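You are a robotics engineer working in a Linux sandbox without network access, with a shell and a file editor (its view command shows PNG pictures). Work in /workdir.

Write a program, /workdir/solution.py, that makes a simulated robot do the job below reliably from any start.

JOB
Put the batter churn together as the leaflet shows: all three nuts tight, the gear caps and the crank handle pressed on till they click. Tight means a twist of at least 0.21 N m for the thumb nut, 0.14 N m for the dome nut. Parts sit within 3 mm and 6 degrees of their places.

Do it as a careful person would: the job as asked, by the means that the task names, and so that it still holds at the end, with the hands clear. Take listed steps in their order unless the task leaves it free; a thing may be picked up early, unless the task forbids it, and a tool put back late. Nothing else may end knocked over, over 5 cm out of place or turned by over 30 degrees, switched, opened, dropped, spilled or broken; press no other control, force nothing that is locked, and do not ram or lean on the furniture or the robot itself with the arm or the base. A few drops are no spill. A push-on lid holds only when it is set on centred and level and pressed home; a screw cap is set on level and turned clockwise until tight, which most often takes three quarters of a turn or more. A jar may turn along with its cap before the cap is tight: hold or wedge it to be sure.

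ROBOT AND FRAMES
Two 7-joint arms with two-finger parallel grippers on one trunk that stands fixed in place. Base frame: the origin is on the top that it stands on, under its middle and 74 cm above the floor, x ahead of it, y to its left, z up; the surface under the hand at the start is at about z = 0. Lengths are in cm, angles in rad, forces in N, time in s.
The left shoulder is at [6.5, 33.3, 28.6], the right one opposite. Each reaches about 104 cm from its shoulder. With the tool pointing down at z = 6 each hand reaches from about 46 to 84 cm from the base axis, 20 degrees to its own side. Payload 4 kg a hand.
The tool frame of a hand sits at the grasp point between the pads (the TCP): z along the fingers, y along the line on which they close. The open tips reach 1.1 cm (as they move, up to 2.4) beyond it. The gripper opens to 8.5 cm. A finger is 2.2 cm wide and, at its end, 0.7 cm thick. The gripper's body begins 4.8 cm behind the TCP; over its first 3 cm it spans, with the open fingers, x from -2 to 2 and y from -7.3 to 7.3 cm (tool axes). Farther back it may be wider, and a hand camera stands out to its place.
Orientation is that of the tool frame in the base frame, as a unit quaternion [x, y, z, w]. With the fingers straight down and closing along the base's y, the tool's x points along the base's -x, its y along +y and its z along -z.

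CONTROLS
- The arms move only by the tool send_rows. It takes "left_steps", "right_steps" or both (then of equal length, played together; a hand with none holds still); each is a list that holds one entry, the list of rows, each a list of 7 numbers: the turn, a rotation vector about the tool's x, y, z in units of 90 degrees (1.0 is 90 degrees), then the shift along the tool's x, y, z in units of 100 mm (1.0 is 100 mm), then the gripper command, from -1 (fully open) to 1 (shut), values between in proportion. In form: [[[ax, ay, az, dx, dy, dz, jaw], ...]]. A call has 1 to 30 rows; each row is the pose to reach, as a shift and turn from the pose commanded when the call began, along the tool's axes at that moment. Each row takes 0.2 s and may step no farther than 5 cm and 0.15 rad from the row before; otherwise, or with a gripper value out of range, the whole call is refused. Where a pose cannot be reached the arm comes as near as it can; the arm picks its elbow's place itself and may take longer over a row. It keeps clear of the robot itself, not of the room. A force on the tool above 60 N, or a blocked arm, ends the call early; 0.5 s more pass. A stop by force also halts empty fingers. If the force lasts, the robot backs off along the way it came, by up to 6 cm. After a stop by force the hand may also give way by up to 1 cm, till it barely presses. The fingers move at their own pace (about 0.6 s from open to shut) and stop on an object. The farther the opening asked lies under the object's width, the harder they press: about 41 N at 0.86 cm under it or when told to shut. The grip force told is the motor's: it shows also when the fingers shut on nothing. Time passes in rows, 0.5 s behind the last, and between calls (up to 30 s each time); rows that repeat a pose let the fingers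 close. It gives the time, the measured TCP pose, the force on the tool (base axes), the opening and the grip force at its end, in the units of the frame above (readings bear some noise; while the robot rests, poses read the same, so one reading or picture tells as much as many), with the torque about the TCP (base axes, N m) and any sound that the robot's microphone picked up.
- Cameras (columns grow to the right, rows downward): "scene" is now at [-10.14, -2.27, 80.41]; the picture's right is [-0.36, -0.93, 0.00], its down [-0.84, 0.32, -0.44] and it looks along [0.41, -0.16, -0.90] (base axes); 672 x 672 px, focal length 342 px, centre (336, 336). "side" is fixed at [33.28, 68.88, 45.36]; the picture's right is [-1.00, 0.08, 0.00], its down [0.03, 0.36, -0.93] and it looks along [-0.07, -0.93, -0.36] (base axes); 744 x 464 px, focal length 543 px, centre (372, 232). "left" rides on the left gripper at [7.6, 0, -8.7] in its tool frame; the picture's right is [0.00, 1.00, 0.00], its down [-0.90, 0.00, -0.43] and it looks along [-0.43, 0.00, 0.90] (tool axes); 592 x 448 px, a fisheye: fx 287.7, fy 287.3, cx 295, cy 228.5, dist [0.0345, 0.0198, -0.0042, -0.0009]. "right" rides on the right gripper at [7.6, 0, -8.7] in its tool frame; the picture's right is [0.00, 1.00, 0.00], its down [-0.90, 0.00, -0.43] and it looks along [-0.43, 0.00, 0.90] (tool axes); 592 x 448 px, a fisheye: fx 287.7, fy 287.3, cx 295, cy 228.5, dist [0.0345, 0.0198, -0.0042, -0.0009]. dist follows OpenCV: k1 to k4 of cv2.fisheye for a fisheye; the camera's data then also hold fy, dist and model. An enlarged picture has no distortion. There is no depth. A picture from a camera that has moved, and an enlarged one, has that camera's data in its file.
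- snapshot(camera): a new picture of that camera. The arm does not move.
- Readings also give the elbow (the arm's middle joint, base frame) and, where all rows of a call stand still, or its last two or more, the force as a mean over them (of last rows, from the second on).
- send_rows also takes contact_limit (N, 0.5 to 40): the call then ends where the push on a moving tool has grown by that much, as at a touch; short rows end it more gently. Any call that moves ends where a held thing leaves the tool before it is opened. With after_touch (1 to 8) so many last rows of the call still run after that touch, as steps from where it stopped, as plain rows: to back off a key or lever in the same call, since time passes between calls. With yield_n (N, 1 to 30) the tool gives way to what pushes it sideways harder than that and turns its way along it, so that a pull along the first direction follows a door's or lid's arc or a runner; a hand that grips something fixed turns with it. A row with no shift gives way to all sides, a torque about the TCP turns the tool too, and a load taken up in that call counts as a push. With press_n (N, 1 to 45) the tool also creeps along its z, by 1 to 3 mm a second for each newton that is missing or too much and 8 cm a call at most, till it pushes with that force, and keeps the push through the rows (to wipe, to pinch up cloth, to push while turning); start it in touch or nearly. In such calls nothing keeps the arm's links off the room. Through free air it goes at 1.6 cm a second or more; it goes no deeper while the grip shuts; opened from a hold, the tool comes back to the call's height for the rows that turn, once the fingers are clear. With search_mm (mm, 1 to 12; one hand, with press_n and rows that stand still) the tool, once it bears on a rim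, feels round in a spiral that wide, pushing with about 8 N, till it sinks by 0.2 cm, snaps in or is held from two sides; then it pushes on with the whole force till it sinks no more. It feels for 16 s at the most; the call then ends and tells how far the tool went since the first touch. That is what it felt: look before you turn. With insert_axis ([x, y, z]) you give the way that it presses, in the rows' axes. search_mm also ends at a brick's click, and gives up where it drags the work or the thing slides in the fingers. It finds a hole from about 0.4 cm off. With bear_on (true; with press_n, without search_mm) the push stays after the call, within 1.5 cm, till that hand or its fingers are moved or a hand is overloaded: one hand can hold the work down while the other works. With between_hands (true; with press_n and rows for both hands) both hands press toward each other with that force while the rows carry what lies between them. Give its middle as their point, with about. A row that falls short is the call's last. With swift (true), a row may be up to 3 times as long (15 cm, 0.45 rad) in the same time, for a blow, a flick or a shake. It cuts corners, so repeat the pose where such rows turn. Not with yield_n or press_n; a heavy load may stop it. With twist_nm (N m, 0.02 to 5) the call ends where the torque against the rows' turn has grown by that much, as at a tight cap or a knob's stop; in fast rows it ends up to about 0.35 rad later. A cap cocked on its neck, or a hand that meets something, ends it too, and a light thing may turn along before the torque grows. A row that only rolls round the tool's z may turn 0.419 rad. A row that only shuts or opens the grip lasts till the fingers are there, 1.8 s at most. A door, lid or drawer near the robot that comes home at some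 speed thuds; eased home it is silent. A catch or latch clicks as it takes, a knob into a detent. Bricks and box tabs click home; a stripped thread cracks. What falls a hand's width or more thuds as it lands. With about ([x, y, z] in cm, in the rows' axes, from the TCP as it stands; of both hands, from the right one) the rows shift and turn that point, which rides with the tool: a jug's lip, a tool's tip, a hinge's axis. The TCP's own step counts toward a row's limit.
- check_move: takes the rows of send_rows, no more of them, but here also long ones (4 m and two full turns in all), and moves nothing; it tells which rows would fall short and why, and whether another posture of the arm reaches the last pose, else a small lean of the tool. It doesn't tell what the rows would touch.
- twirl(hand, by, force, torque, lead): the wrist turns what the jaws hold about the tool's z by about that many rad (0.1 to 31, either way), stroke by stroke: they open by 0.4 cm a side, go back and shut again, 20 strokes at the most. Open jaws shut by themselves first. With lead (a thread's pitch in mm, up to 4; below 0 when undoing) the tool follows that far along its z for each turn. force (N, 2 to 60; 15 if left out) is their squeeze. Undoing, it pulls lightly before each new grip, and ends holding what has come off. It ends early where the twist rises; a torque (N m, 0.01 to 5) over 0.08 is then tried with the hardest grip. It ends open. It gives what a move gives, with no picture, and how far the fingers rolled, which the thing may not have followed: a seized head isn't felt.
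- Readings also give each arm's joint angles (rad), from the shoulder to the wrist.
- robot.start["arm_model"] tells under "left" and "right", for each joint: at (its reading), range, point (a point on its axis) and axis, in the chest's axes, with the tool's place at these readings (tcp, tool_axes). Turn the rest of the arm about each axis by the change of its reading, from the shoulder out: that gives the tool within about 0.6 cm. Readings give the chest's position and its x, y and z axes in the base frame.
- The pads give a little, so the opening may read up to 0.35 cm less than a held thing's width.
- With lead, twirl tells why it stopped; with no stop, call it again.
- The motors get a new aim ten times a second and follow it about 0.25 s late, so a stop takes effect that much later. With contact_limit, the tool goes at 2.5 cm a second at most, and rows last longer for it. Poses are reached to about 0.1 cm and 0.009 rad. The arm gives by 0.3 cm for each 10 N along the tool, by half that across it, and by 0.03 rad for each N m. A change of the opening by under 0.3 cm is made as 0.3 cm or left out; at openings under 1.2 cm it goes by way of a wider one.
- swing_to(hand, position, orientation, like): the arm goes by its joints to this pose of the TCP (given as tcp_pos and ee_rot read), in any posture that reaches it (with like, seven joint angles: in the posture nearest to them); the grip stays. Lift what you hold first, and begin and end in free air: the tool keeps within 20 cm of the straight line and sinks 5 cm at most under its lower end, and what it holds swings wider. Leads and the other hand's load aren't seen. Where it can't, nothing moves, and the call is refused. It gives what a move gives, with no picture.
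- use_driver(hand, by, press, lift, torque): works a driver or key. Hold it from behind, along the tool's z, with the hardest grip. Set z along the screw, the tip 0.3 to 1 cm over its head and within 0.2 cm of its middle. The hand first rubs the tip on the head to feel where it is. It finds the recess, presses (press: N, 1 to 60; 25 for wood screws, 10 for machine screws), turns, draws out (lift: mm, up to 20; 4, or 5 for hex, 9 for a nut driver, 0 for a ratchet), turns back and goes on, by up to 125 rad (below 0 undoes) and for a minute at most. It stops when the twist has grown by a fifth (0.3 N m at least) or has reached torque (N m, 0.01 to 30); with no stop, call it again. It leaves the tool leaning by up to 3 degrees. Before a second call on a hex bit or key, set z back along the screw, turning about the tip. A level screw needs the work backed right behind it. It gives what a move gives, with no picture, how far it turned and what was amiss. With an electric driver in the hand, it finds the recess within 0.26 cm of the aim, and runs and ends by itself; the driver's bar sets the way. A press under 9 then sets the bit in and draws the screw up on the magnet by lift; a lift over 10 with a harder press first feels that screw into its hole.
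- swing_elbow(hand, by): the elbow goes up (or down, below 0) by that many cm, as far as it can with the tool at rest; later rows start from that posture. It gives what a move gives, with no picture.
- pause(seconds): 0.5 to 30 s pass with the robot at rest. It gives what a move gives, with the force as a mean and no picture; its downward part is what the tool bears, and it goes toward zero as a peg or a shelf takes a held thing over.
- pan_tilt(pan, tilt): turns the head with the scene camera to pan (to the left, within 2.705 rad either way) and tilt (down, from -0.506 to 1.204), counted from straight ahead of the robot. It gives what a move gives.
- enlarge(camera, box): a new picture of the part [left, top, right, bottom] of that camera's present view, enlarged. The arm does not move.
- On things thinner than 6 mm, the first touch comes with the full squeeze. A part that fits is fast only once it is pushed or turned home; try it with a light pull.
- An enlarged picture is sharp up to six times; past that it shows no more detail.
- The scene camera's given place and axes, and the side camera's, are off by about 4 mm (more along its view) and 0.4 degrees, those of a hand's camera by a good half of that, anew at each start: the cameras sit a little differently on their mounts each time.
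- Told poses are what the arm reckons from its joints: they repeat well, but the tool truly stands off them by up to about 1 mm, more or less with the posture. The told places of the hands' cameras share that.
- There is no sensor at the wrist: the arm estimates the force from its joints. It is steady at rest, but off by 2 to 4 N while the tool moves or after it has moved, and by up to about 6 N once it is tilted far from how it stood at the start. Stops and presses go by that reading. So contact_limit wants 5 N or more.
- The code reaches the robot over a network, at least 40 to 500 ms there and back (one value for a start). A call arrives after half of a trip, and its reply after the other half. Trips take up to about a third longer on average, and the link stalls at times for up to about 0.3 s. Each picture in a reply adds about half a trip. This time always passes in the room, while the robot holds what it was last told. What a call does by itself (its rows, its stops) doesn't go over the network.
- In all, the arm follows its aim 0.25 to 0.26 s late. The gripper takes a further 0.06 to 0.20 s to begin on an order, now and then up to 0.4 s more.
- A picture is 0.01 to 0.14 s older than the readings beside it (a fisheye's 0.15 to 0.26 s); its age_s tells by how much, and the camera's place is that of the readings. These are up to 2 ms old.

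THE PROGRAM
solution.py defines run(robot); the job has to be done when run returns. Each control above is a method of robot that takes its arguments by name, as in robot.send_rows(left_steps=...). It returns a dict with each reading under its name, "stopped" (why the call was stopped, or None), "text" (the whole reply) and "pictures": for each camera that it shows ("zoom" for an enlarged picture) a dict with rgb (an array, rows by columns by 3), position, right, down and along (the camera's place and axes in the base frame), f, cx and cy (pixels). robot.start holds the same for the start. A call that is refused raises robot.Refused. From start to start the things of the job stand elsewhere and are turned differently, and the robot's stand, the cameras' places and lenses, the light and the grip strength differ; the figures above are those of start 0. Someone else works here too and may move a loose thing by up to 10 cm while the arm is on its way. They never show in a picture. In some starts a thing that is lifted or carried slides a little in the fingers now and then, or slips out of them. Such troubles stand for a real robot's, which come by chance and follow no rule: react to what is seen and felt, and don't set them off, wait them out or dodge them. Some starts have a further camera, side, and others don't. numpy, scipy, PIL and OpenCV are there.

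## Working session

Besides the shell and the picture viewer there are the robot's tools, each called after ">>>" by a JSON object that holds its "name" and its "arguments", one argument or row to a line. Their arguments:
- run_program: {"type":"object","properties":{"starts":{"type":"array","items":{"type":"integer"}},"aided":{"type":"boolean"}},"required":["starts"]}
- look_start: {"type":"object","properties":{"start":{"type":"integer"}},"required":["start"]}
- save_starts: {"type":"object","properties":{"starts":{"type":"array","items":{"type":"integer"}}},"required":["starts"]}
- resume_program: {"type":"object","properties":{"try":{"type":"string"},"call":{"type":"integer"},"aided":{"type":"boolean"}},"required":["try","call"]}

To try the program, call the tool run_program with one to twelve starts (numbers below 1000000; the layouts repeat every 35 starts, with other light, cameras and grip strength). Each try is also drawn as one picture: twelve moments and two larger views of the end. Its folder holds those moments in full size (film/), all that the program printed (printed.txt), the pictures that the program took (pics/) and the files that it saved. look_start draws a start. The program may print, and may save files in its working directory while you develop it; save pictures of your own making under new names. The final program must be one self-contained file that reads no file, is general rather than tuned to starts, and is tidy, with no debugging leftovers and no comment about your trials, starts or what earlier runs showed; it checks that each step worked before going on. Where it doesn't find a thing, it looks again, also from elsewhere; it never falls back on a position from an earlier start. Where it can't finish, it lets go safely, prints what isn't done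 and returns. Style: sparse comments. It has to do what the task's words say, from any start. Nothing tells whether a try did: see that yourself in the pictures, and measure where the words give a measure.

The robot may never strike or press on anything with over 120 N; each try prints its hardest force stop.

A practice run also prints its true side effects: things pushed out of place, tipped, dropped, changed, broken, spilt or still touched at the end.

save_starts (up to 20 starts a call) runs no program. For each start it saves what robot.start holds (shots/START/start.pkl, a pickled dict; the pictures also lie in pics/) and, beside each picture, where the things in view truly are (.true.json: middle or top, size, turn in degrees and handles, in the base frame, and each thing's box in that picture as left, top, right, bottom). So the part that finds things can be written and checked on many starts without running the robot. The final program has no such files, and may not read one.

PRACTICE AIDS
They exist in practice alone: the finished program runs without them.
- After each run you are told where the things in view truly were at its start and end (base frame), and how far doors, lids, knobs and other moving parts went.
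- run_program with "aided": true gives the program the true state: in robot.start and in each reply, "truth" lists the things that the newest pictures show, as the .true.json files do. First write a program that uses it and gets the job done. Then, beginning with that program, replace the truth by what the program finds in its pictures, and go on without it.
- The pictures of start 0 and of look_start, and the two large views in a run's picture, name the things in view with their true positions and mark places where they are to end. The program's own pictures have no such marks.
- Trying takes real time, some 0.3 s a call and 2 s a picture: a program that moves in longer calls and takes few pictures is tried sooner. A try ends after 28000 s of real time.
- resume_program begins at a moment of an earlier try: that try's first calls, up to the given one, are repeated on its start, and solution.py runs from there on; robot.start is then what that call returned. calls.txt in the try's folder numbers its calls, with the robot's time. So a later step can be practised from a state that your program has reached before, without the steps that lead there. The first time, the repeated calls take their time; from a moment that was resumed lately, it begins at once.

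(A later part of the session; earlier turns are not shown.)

```bash
cd /workdir; ls; wc -l src/*.py; cat src/h_job.py
```

```text
__pycache__
beaters.pkl
build.sh
d1.py
d2.py
d3.py
d4.py
d5.py
d6.py
e1.py
e10.py
e11.py
e12.py
e2.py
e3.py
e4.py
e5.py
e6.py
e7.py
e8.py
e9.py
ed.py
ev.sh
ex.sh
final_v1.py
fl.sh
g1.py
g10.py
g11.py
g12.py
g13.py
g14.py
g15.py
g2.py
g3.py
g4.py
g5.py
g6.py
g7.py
g8.py
g9.py
h1.py
lg.sh
lib.py
m1.py
m2.py
m3.py
mont.py
o1.py
o1.txt
o2.py
o2.txt
o3.py
off.py
p1.py
p10.py
p2.py
p3.py
p4.py
p5.py
p6.py
p7.py
p8.py
p9.py
pics
pm.py
q1.py
q2.py
q3.py
q4.py
q5.py
q6.py
q7.py
q8.py
q9.py
r1.py
r10.py
r11.py
r2.py
r3.py
r4.py
r5.py
r6.py
r7.py
r8.py
r9.py
runs
shots
solution.py
src
src_bak1
src_bak2
src_bak3
src_bak4
src_bak5
src_bak6
src_bak7
start0
strip.py
t1.py
tr.py
v1.py
x_wind.py
   105 src/a_geometry.py
   335 src/b_shapes.py
   275 src/c_vision.py
   204 src/d_arm.py
   379 src/e_world.py
   137 src/f_plan.py
   162 src/g_robot.py
   462 src/h_job.py
   198 src/i_run.py
    18 src/x_chaos.py
    40 src/x_drop.py
    39 src/x_job.py
    39 src/x_job0.py
    76 src/x_lib.py
    11 src/x_test.py
    97 src/z_debug.py
  2577 total


# ---------------------------------------------------------------- picking and placing

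APPROACH_SLACK, HOME, ASTRAY = 1.7, 0.28, 0.6
OFFSETS = np.array([(x, y, z) for x, y, _ in lattice(7, 3.5) if np.hypot(x, y) < 8 for z in (0, 1.5, 3, 5.5, 8.5, 12)])
STILL = np.zeros((8, 6))

Plan = collections.namedtuple("Plan", "cost hand thing grasp width")


def raised(pose, height, axis=UP):
    return frame(height * axis) @ pose


def released(width):
    return max(width + 0.65, 1.25)


def backed(kind, pose, tool):
    """The tool drawn back till its fingers are off a part."""
    points = apply(inverse(tool) @ pose, kind.shape.cloud)
    return tool @ shift(z=points[(abs(points[:, :2]) < (1.3, 3)).all(1), 2].min(initial=1.5) - 3.0)


def pad_end(grasp, width):
    """How low on a part the pads reach."""
    return apply(grasp, [(x, 0, tip_reach(width)) for x in (-1.1, 1.1)])[:, 2].min()


def matched(pose, like, keys):
    """The pose turned about its z, as far as the part's symmetry allows, to lie nearest to another."""
    angle = yaw_of(inverse(pose) @ like)
    return pose @ turn(UP, angle - wrap(angle, 2 * PI / keys) if keys else angle)


def differs(a, b, distance, angle):
    change = six_of(inverse(a) @ b)
    return np.linalg.norm(change[:3]) > distance or np.linalg.norm(change[3:]) > angle


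class Planner:
    """Finds out how a thing can be taken and left, with the other arm parked."""

    def __init__(self, worker, thing):
        self.thing, self.kind, self.known, self.chance = thing, thing.kind, {}, worker.chance
        self.spaces = {hand: worker.space_alone(hand, [thing]) for hand in worker.hands}

    def easiest(self, hand, poses, grasp, opening, rise):
        """The cost of the best tool pose for a grasp on the thing in one of some poses, and that tool pose."""
        key = hand.side, poses[0].tobytes(), grasp.tobytes(), opening
        if key in self.known:
        space, options, best = self.spaces[hand], [], (np.inf, None)
        for pose, twin in itertools.product(poses, self.kind.symmetries):
            tool = pose @ twin @ grasp
            joints = hand.linkage.solve(tool, 0.35) if tool[2, 2] < -0.25 else None
            if joints is not None:
                lean = PI - tilt_of(tool)
                cost = 1.2 * lean + 0.6 * lean ** 2 + 3 * tool[2, 1] ** 2 + 0.12 * joints[6] ** 2 + 0.1 * joints[4] ** 2
                options.append((cost + self.chance(), tool, joints, pose))
        for cost, tool, joints, pose in sorted(options, key=lambda option: option[0]):
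            if cost >= best[0]:
                break
            gap = space.gap(joints, opening, tool)
            if gap > 0.1:
                gap = min(gap, space.reach(backed(self.kind, pose, tool), opening)[1], space.reach(raised(tool, rise), opening)[1])
            cost += 3 * max(0, 1.0 - gap) ** 2 + 12 * max(0, 0.4 - gap)
            if gap > 0.1 and cost < best[0]:
                best = cost, tool
        self.known[key] = best
        return best

    def leaving(self, hand, seat, grasp, width):
        hides_seat = grasp[2, 0] > (0.6 if seat.entry > 3 else 0.9)
        if seat.host and (hides_seat or pad_end(grasp, width) < 0):
            return np.inf, None
        return self.easiest(hand, [seat.pose @ way for way in seat.ways], grasp, released(width), seat.entry + 3)

    def plan(self, pose, seat, grasps):
        """The best way to take the thing from a pose to a seat (or just to grip it), if there is one."""
        kind, best = self.kind, None
        rise = next(iter(self.spaces.values())).way_out(apply(pose, kind.shape.cloud))
        for grasp, hand in itertools.product(grasps, self.spaces):
            if best and seat and seat.host and best.cost < 1.2 * (PI - tilt_of(grasp.pose)) * (1 + pose[2, 2]):
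                continue
            cost, tool = self.easiest(hand, [kind.levelled(pose)], grasp.pose, grasp.width + APPROACH_SLACK, rise)
            if tool is not None:
                cost += 0.5 * (grasp.pose[2, 0] < -0.01) + (self.leaving(hand, seat, grasp.pose, grasp.width)[0] if seat else 0)
                if cost < (best.cost if best else np.inf):
                    best = Plan(cost, hand, self.thing, inverse(pose) @ tool, grasp.width)
        return best

    def direct(self, pose, seat):
        """A plan that brings the thing to its seat in one go."""
        kind = self.kind
        for grasps in (kind.usual, kind.steep + ([] if kind.twins else kind.low_grasps(pose))):
            plan = self.plan(pose, seat, grasps)
            if plan and plan.cost < 9:
                return plan
        return None


class Handler(Worker):
    def stations(self, hand, hover, points, opening, without, height):
        """A far tool pose, about that much over the hover, and a near one, from which the points show in two directions."""
        space, cover, middle = Space(self.scene, hand), self.scene.cover(without, points.mean(0)), points.mean(0)
        screen = finger_shape(opening) + (hand.load.kind.shape.moved(hand.grip) if hand.load else Shape())
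        eye, options = hand.mount[:3, 3], []
        for offset in OFFSETS:
            pose = frame(offset) @ hover
            local = apply(inverse(pose), points)
            seen = hand.lens.shows(local, 25) & ~screen.hides(local, eye, -0.1) & ~cover.hides(points, apply(pose, eye))
            options.append((seen.mean() + 0.3 * self.chance(), offset, unit(apply(pose, eye) - middle), pose))

        def best(merit, toward):
            for option in sorted(options, key=lambda option: merit(*option[:3]), reverse=True):
                if space.reach(option[3], opening, hand.load_points)[1] > 0.5 or not option[1].any():
                    if space.straight(option[3], toward, opening, hand.load_points) > least:
                        return option
            raise Trouble("there is no room to look")

        least = min(0.3, space.reach(hover, opening, hand.load_points)[1] - 0.1)
        near = best(lambda seen, offset, sight: seen - 0.035 * np.linalg.norm(offset), hover)
        far = best(lambda seen, offset, sight: seen + min(np.arccos(min(1, sight @ near[2])), 0.6) + 0.3 * sight[2]
                   + 0.12 * min(offset[2], height) - 0.015 * np.linalg.norm(offset), near[3])
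        return far[3], near[3]

    def sight(self, plan):
        """Looks at a thing from two places on the way to it, and notes its pose."""
        hand, thing, kind = plan.hand, plan.thing, plan.thing.kind
        expected, opening, model = thing.pose, plan.width + APPROACH_SLACK, kind.model(thing.pose)
        self.park(hand.other)
        marks = apply(expected, (kind.outline if model is kind.shape else model).edges[::4, 0])
        far, near = self.stations(hand, backed(kind, expected, expected @ plan.grasp), marks, opening, [thing], 5.5)
        hand.open(opening)
        self.travel(hand, far)
        if thing.fitted and self.track(hand):
            raise Trouble("the churn has moved")
        cover, views = self.scene.cover([thing], thing.middle), hand.inspect(expected, kind.spots + (0, 0, 0, 0.8))
        fit = recognise(kind, views, [expected], 1.2, 0.2, cover, LOOSE if tilt_of(expected) > 0.05 else None)
        dbg('far', kind.name, views and views[0].n, round(fit.score, 2), fit.count, six_of(inverse(expected) @ fit.pose))
        if fit.score > 0.3:
            if differs(expected, matched(fit.pose, expected, kind.keys), 1.2, 0.3):
                thing.pose = fit.pose
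                raise Trouble(f"the {kind.name} has moved")
            hand.move(frame(fit.pose[:3, 3] - expected[:3, 3]) @ near)
            last = hand.inspect(fit.pose, kind.spots)
            fit = self.scene.refine(thing, views + last, fit.pose, cover)
            check = Fit(model, last, fit.pose, 0.1 * np.array(LOOSE), 0.1, cover) if last else fit
            dbg('near', last and last[-1].n, round(fit.score, 2), fit.count, round(check.score, 2), fit.pose[:3, 3], 'tilt', round(tilt_of(fit.pose), 3))
            if fit.score > Scene.LIKELY and check.score > 0.65 * fit.score:
                thing.pose = fit.pose
                if fit.pose[:3, 2] @ expected[:3, 2] < 0.92:
                    raise Trouble(f"the {kind.name} lies otherwise")
                return matched(fit.pose, expected, kind.keys) @ plan.grasp
        self.scene.letdowns.append(thing)
        raise Lost(thing, "is not where it was")

    @staticmethod
    def enclose(plan, tool):
        """Brings the open fingers round a thing."""
        hand, thing = plan.hand, plan.thing
        hand.move(backed(thing.kind, thing.pose, tool))
        hand.way_back = hand.aim, plan.width + APPROACH_SLACK
        if hand.move(tool, 0.4, touch=9):
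            raise Lost(thing, "has something in the way of the fingers")

    @staticmethod
    def back_off(hand):
        (pose, opening), hand.way_back = hand.way_back, None
        if hand.opening < opening - 0.3:
            hand.open(opening)
        hand.move(pose @ shift(z=-1), 0.8)

    def take(self, plan):
        hand, thing, tool = plan.hand, plan.thing, self.sight(plan)
        self.enclose(plan, tool)
        hand.open(0)
        dbg('grip', hand.opening)
        if not max(0.5 * plan.width, plan.width - 0.45) < hand.opening < plan.width + 0.45:
            raise Lost(thing, "is not rightly in the fingers")
        hand.load, hand.span, hand.way_back = thing, plan.width, None
        hand.grip = shift(y=-(inverse(hand.pose) @ tool)[1, 3]) @ inverse(hand.pose) @ thing.pose
        self.lift(hand)

    def lift(self, hand, least=4.5):
        rise = Space(self.scene, hand).way_out(apply(hand.pose, hand.load_points), least)
        if rise and hand.move(raised(hand.aim, rise), 0.5, touch=20):
            raise Trouble(f"the {hand.load.kind.name} is caught")

    @staticmethod
    def gauge(hand):
        """Measures how the load sits in the fingers; returns whether it has shifted."""
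        kind, pads = hand.load.kind, hand.pose @ shift(z=1.5)
        if kind is BEATER:
            on_corners = hand.opening > 0.85
            hand.grip = hand.grip @ turn(UP, np.arctan2(hand.grip[1, 1], hand.grip[1, 0]) + on_corners * PI / 4)
        views, held = hand.inspect(hand.pose @ hand.grip, kind.spots + (0, 0, 0, 0.4)), shift(z=-1.5) @ hand.grip
        shape, level = kind.shape.moved(held), unit(np.cross(pads[:3, 1], UP))
        slides = np.array([aside * level - drop * UP for aside in (-0.1, 0, 0.1)
                           for drop in np.arange(-0.5, kind.top - kind.hold[1], 0.1)])
        ways = rolls(Y, *np.linspace(-0.4, 0.4, 21))
        cants = [cant @ way for cant in rolls(X, -0.16, -0.08, 0.08, 0.16) for way in ways[8:13:2]]
        if kind in (BRIDGE, SMALL_GEAR):
            ways += [held @ spin @ inverse(held) for spin in rolls(UP, *np.linspace(-0.6, 0.6, 40))]
        elif kind in (BEATER, WIPER):
            sways = rolls(unit(np.cross(held[:3, 2], Y)), -0.03, -0.015, 0, 0.015, 0.03)
            ways = [way @ sway for way in rolls(Y, *np.linspace(-0.6, 0.6, 31)) for sway in sways]
        fits = [Fit(shape, views, pads, (0.01, 0.03, 0.005, 0.003, 0.002, 0.01), 0.1),
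                Fit(shape, views, pads, (0.1, 0.06, 0.02, 0.02, 0.03, 0.04), 0.25),
                locate(shape, views, [pads @ way for way in ways], slides, 0.1, (0.1, 0.06, 0.1, 0.02, 0.05, 0.04), keep=8),
                locate(shape, views, [pads @ cant for cant in cants], slides, 0.1, (0.1, 0.1, 0.1, 0.05, 0.05, 0.04), keep=4)]
        doubts = [doubt + 0.4 * max(0, fit.pose[2, 3] - pads[2, 3] - 0.1) for fit, doubt in zip(fits, (0, 0.08, 0.24, 0.3))]
        fit = fits[np.argmax([fit.score + fit.weakest - doubt for fit, doubt in zip(fits, doubts)])]
        dbg('held', views[0].n, ' '.join(f'{f.score * 100:.0f}/{f.weakest * 100:.0f}' for f in fits), fits.index(fit), six_of(inverse(pads) @ fit.pose) * 10, 'grip', six_of(hand.grip).round(3).tolist())
        if fit.score < 0.3:
            raise Trouble(f"the {kind.name} has shifted in the fingers")
        before, hand.grip = hand.grip, inverse(hand.pose) @ fit.pose @ held
        return differs(inverse(before), inverse(hand.grip), 0.3, 0.06)

    def track(self, hand):
        """Checks where the churn stands now; returns whether it has moved."""
        foot, view = self.scene.one(FOOT), hand.glance()
        parts = [thing for thing in self.scene.things if thing.fitted]
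        large = [thing for thing in parts if thing.kind in LARGE]
        shape = sum((thing.body for thing in parts if thing in large or thing.kind is THUMB_NUT), Shape()).moved(inverse(foot.pose))
        for thing in parts:
            shape.solids += [] if thing in large else thing.body.moved(inverse(foot.pose)).solids
        if hand.load:
            view.screen = view.screen + hand.load.kind.shape.moved(hand.pose @ hand.grip)
        spread = (0.5, 0.5, 0.05, 0.002, 0.002, 0.05)
        fit = Fit(shape, [view], foot.pose, spread, 0.5)
        dbg('track', view.n, round(fit.score, 2), fit.count, six_of(inverse(foot.pose) @ fit.pose) * 10)
        if fit.count < 30:
            return False
        if fit.score < 0.45:
            poses = [frame(spot) @ foot.pose @ turn(UP, yaw) for spot in lattice(8, 8) for yaw in np.arange(-PI / 2, PI / 2, 0.08)]
            other = locate(shape, [view], poses, lattice(4, 0.5), 0.5, spread, keep=8)
            dbg('retrack', round(other.score, 2), other.count, six_of(inverse(foot.pose) @ other.pose) * 10)
            if other.score > fit.score + 0.15 and other.count > 110:
                fit = other
        if fit.score < 0.35:
            raise Lost(foot, "does not show where it was")
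        before = foot.pose
        motion = upright((*fit.pose[:2, 3], before[2, 3]), yaw_of(fit.pose)) @ inverse(before)
        for thing in parts:
            thing.pose = motion @ thing.pose
        return differs(before, foot.pose, 0.5, 0.04)

    def find_churn(self):
        for hand in self.lookouts(self.scene.one(FOOT).middle):
            with contextlib.suppress(Lost):
                return self.track(hand)
        raise Trouble("the churn is not to be seen")

    def respin(self, hand, thing):
        """Measures how a fitted part that spins freely stands now; returns whether it has turned."""
        kind, before = thing.kind, thing.pose
        views = hand.inspect(before, kind.spots)
        cover = self.scene.cover([thing, hand.load]) + hand.load.kind.shape.moved(hand.pose @ hand.grip)
        fit = spun(kind, views, before, (0.1, 0.1, 0.03, 0.02, 0.05, 0.05), cover)
        dbg('respin', views and views[0].n, round(fit.score, 2), fit.count, six_of(inverse(before) @ fit.pose) * 10)
        if fit.score > 0.3 and fit.count > 35:
            thing.pose = frame(before[:3, 3], (turn(UP, yaw_of(fit.pose) - yaw_of(before)) @ before)[:3, :3])
        return differs(before, thing.pose, 1, 0.15)

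    def line_up(self, hand, seat):
        """Brings the load over its seat; returns the load's pose once seated."""
        thing, kind = hand.load, hand.load.kind
        marks = seat.marks.edges[:, 0]
        marks = marks[(np.linalg.norm(marks[:, None] - seat.spots[:, :3], axis=-1) < 0.7 * seat.spots[:, 3]).any(1)]
        top = max(part.pose[2, 3] + part.kind.top for part in self.scene.things if part.fitted)
        for _ in range(4):
            before, goal = seat.pose, Planner(self, thing).leaving(hand, seat, inverse(hand.grip), hand.span)[1]
            if goal is None:
                self.set_down(hand)
                raise Lost(thing, "had to be put down")
            sitting, hover = inverse(before) @ goal @ hand.grip, raised(goal, seat.entry + 0.6, seat.axis)
            far, near = self.stations(hand, hover, apply(before, marks[::len(marks) // 40 + 1]), hand.opening,
                                      [thing, seat.host], max(3, top + 1.5 - apply(hover, hand.load_points)[:, 2].min()))
            self.travel(hand, far)
            if self.gauge(hand) or self.track(hand) or seat.host.kind in SMALL and kind is not CAP and self.respin(hand, seat.host):
                continue
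            place = seat.pose
            views = hand.inspect(place, seat.spots)
            hand.move(frame(place[:3, 3] - before[:3, 3]) @ near)
            views += hand.inspect(place, seat.spots)
            for view in views:
                view.screen = view.screen + kind.shape.moved(view.tool @ hand.grip)
            fit = locate(seat.marks, views, [place], lattice(0.42, 0.06), 0.06, (0.3, 0.3, 0.08, 0.002, 0.002, 0.05),
                         self.scene.cover([thing, seat.host], place[:3, 3]))
            dbg('seat', views[0].n, round(fit.score, 2), fit.count, six_of(inverse(place) @ fit.pose) * 10)
            if fit.score > 0.33:
                goal = fit.pose @ sitting @ inverse(hand.grip)
                hand.move(raised(goal, seat.entry + 0.6, seat.axis))
                hand.settle(raised(goal, seat.entry + 0.35, seat.axis))
                return fit.pose @ sitting
        raise Trouble(f"the {kind.name} cannot be brought over its place")

    @staticmethod
    def lower(hand, goal, height, pace, axis=UP, limit=7):
        """Goes straight down to a height over the goal; returns whether it touched something before."""
        return hand.pose[2, 3] > goal[2, 3] + height + 0.05 and hand.move(raised(goal, height, axis), pace, touch=limit)

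    def insert(self, hand, goal, seat):
        """Lowers the load into its seat, feeling for the way in if it is held up; returns whether it is home."""
        hand.heard, down = "", (-seat.axis @ goal[:3, :3]).tolist()
        legs = [(seat.entry - 1.2, 0.09), (1.5, 0.35)] * (seat.entry > 3) + [(-0.3, 0.09)]
        any(self.lower(hand, goal, height, pace, seat.axis) for height, pace in legs)
        dbg('lowered', round(hand.pose[2, 3] - goal[2, 3], 2), (hand.pose - goal)[:2, 3] * 10)
        for _ in range(2):
            height = hand.pose[2, 3] - goal[2, 3]
            if height > min(seat.play, HOME) and apart(hand.pose[:3, 3], goal[:3, 3]) < ASTRAY:
                hand.rows(STILL, press_n=10, search_mm=3, insert_axis=down)
                dbg('searched', round(hand.pose[2, 3] - goal[2, 3], 2), (hand.pose - goal)[:2, 3] * 10)
                if hand.pose[2, 3] - goal[2, 3] > height - 0.15:
                    break
        if not -0.9 < hand.pose[2, 3] - goal[2, 3] < seat.play or apart(hand.pose[:3, 3], goal[:3, 3]) > ASTRAY:
            return False
        for force in (16, 25, 36) * seat.clicks:
            if not hand.clicked:
                hand.rows(STILL, press_n=force, insert_axis=down)
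        return hand.clicked or not seat.clicks

    def let_go(self, hand):
        thing, hand.load = hand.load, None
        thing.pose = hand.pose @ hand.grip
        hand.way_back = backed(thing.kind, thing.pose, hand.aim), released(hand.span)
        self.back_off(hand)

    def confirm(self, hand, thing, poses):
        """Looks whether a part sits in one of the poses meant; if not, notes how it does sit."""
        kind, cover = thing.kind, self.scene.cover([thing], thing.middle)
        views = hand.inspect(poses[0], kind.spots)
        fits = [spun(kind, views, pose, (0.06, 0.06, 0.2, 0.02, 0.02, 0.06), cover) for pose in poses]
        fit, seated = max(zip(fits, poses), key=lambda pair: pair[0].score)
        seated = matched(seated, fit.pose, 0)
        tries = [raised(seated, z) @ turn(heading(k * PI / 4), tilt) for z in np.arange(0, 2.5, 0.4)
                 for k, tilt in [(0, 0), *itertools.product(range(8), (0.06, 0.15, 0.25))]]
        askew = locate(kind.shape, views, tries, lattice(0.6, 0.2), 0.2, LOOSE, cover, 6)
        dbg('confirm', views[0].n, round(fit.score, 2), round(askew.score, 2), fit.count, six_of(inverse(seated) @ fit.pose) * 10, fit.pose[:3, 3])
        fit = askew if askew.score > fit.score + 0.15 or fit.score < 0.33 else fit
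        rise = apply(fit.pose - seated, kind.shape.cloud)[:, 2].max()
        if fit.score > 0.33 and rise < 0.45 and not differs(seated, fit.pose, 0.33, 0.1):
            return fit.pose
        thing.pose = fit.pose
        raise Trouble(f"the {kind.name} does not sit in its place")

    def bare_places(self, thing, lay):
        """Seats just over the bare table for a thing held in some way, the handiest first."""
        kind, (far, right) = thing.kind, self.scene.walls
        others = cKDTree(np.r_[self.scene.points([thing]), self.scene.clutter][:, :2])
        spots = lattice(60, 3) + (36, 0, 0)
        spots = spots[(spots[:, 0] > 17) & (spots[:, 0] < far - 8) & (abs(spots[:, 1] - right - 60) < 50)]
        room = others.query(spots[:, :2])[0] - kind.radius
        tray = self.scene.one(TRAY)
        if tray:
            room[(abs(apply(inverse(tray.pose), spots)[:, :2]) < TRAY.size).all(1)] = 0
        order = np.argsort(np.linalg.norm(spots - (thing.middle + (38, 0, 0)) / 2, axis=1) - 3 * np.minimum(room, 8))
        for spot, way in itertools.product(spots[order][room[order] > 2][:60:3], turns(8 if kind.folds or abs(lay[2, 2]) < 0.99 else 1)):
            held, settled = (frame(spot - apply(pose, kind.middle) * (1, 1, 0)) @ kind.grounded(pose)
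                             for pose in (way @ lay, way @ kind.lays[0]))
            yield Seat(None, raised(held, 1.0), sags=[inverse(raised(held, 1.0)) @ settled])

    def set_down(self, hand, places=()):
        """Lays the load on the table: at one of these places, or else wherever there is room."""
        thing, planner = hand.load, Planner(self, hand.load)
        anywhere = (place for lay in (*thing.kind.lays, hand.pose @ hand.grip) for place in self.bare_places(thing, lay))
        for place in itertools.chain(places, anywhere):
            goal = planner.leaving(hand, place, inverse(hand.grip), hand.span)[1]
            if goal is None or cKDTree(self.scene.clutter).query(place.pose[:3, 3] * (1, 1, 0))[0] < 3:
                continue
            self.travel(hand, raised(goal, 2.5))
            self.lower(hand, goal, 0.3, 0.4) or self.lower(hand, goal, -1.3, 0.1, limit=6)
            if hand.pose[2, 3] - goal[2, 3] < 0.4:
                return self.let_go(hand)
            self.scene.clutter = np.r_[self.scene.clutter, apply(goal, hand.load_points) * (1, 1, 0)]
            self.lift(hand)
        raise Trouble(f"there is no room to put the {thing.kind.name} down")

    def restage(self, planner, seat):
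        """Sets a thing upright or moves it to where it is easier to take; returns whether there was a way."""
        thing, kind = planner.thing, planner.kind
        grasps = [grasp for grasp in kind.usual + kind.steep + kind.low_grasps(thing.pose) if planner.plan(thing.pose, None, [grasp])]
        for lay in (*kind.lays, thing.pose) if grasps else ():
            firsts = ((planner.plan(thing.pose, place, grasps), place) for place in self.bare_places(thing, lay))
            ways = ((first, planner.direct(place.pose @ place.sags[0], seat), place) for first, place in firsts if first)
            options = list(itertools.islice((way for way in ways if way[1]), 10))
            if options:
                first, _, place = min(options, key=lambda way: way[0].cost + way[1].cost)
                dbg('===== stage', kind.name, first.hand.side, round(first.cost, 2), 'w', first.width, 'lean', round(PI - tilt_of(thing.pose @ first.grasp), 2), 'lay', round(tilt_of(lay), 2), thing.middle, place.pose[:3, 3])
                self.take(first)
                self.set_down(first.hand, [place])
                self.search(thing, -thing.kind.radius)
                return True
        return False

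    def drag(self, planner):
        """Draws a thing into the open with the shut fingers pressed on top of it; returns whether there was a way."""
        thing, spaces = planner.thing, planner.spaces
        points, top = thing.body.cloud, apply(thing.pose, thing.kind.mark)
        top[2] = points[np.linalg.norm((points - top)[:, :2], axis=1) < 1.2, 2].max()
        way = max((4.5 * heading(k * PI / 8) for k in range(16)),
                  key=lambda way: self.chance() + sum(spaces[self.left].room(points + share * way) for share in (0.2, 0.5, 1)))
        for lean, aside, spin, hand in itertools.product((0, 0.35, -0.35), (0, 0.1), turns(12), spaces):
            tool = frame(top + aside * way) @ spin @ pinch(0, 0, lean)
            if all(spaces[hand].straight(tool, frame(step) @ tool, 0) > 0.05 for step in (way, 6 * UP)):
                dbg('===== drag', thing.kind.name, hand.side, top, way, lean, aside)
                tool = self.sight(Plan(0, hand, thing, inverse(thing.pose) @ tool, -APPROACH_SLACK))
                hand.move(raised(tool, 1.0))
                if self.lower(hand, tool, -0.7, 0.1):
                    steps = [np.r_[share * way @ tool[:3, :3], 0, 0, 0] for share in np.clip(np.linspace(-0.4, 1, 22), 0, 1)]
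                    hand.rows(steps, press_n=8, insert_axis=(-tool[2, :3]).tolist())
                hand.move(raised(hand.aim, 4), 0.8)
                self.search(thing, 4)
                return True
        return False

    def choose(self, kind, seat):
        """A plan for a loose thing of the kind; one is first moved if no hand can do it in one go."""
        for _ in range(5):
            if not self.scene.loose(kind):
                self.explore(kind)
            things = sorted(self.scene.loose(kind), key=lambda thing: self.dice.random())
            in_seat = [thing for thing in things if np.linalg.norm(thing.pose[:3, 3] - seat.pose[:3, 3]) < 4]
            planners = [Planner(self, thing) for thing in in_seat or things]
            plans = [plan for plan in (planner.direct(planner.thing.pose, seat) for planner in planners) if plan]
            if plans:
                return min(plans, key=lambda plan: plan.cost + 10 * max(0, Scene.SURE - plan.thing.score))
            if not any(self.restage(planner, seat) for planner in planners) and not any(map(self.drag, planners)):
                self.scene.letdowns.append(planners[0].thing)
                raise Lost(planners[0].thing, "seems to lie where no hand can take it")
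        raise Trouble(f"the {kind.name} lies awkwardly")

    def fit(self, kind, seat):
        """Takes a part, unless a hand holds one already, and puts it into its seat."""
        hand = next((hand for hand in self.hands if hand.load), None)
        if not hand:
            plan = self.choose(kind, seat)
            dbg('=====', kind.name, plan.hand.side, round(plan.cost, 2), 'lean', round(PI - tilt_of(plan.grasp), 2), plan.thing.middle)
            hand = plan.hand
            self.take(plan)
            self.gauge(hand)
            if pad_end(inverse(hand.grip), hand.span) > 0.7 * kind.top + 0.3 * kind.hold[1]:
                self.lower(hand, plan.thing.pose @ inverse(hand.grip), -0.3, 0.2)
                self.let_go(hand)
                raise Lost(plan.thing, "had slid to the ends of the fingers")
        thing = hand.load
        for _ in range(3):
            seated = self.line_up(hand, seat)
            if self.insert(hand, seated @ inverse(hand.grip), seat):
                break
            self.lift(hand)
        else:
            self.set_down(hand)
            raise Lost(thing, "would not go home")
        self.let_go(hand)
        found = seated if seat.clicks else self.confirm(hand, thing, [seated @ sag for sag in seat.sags])
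        thing.pose = upright((*(found if kind is BRIDGE else seat.pose)[:2, 3], seat.pose[2, 3]), yaw_of(found)) @ seat.sags[0]
        thing.fitted, thing.score, seat.part = True, 1.0, thing
        return thing
```

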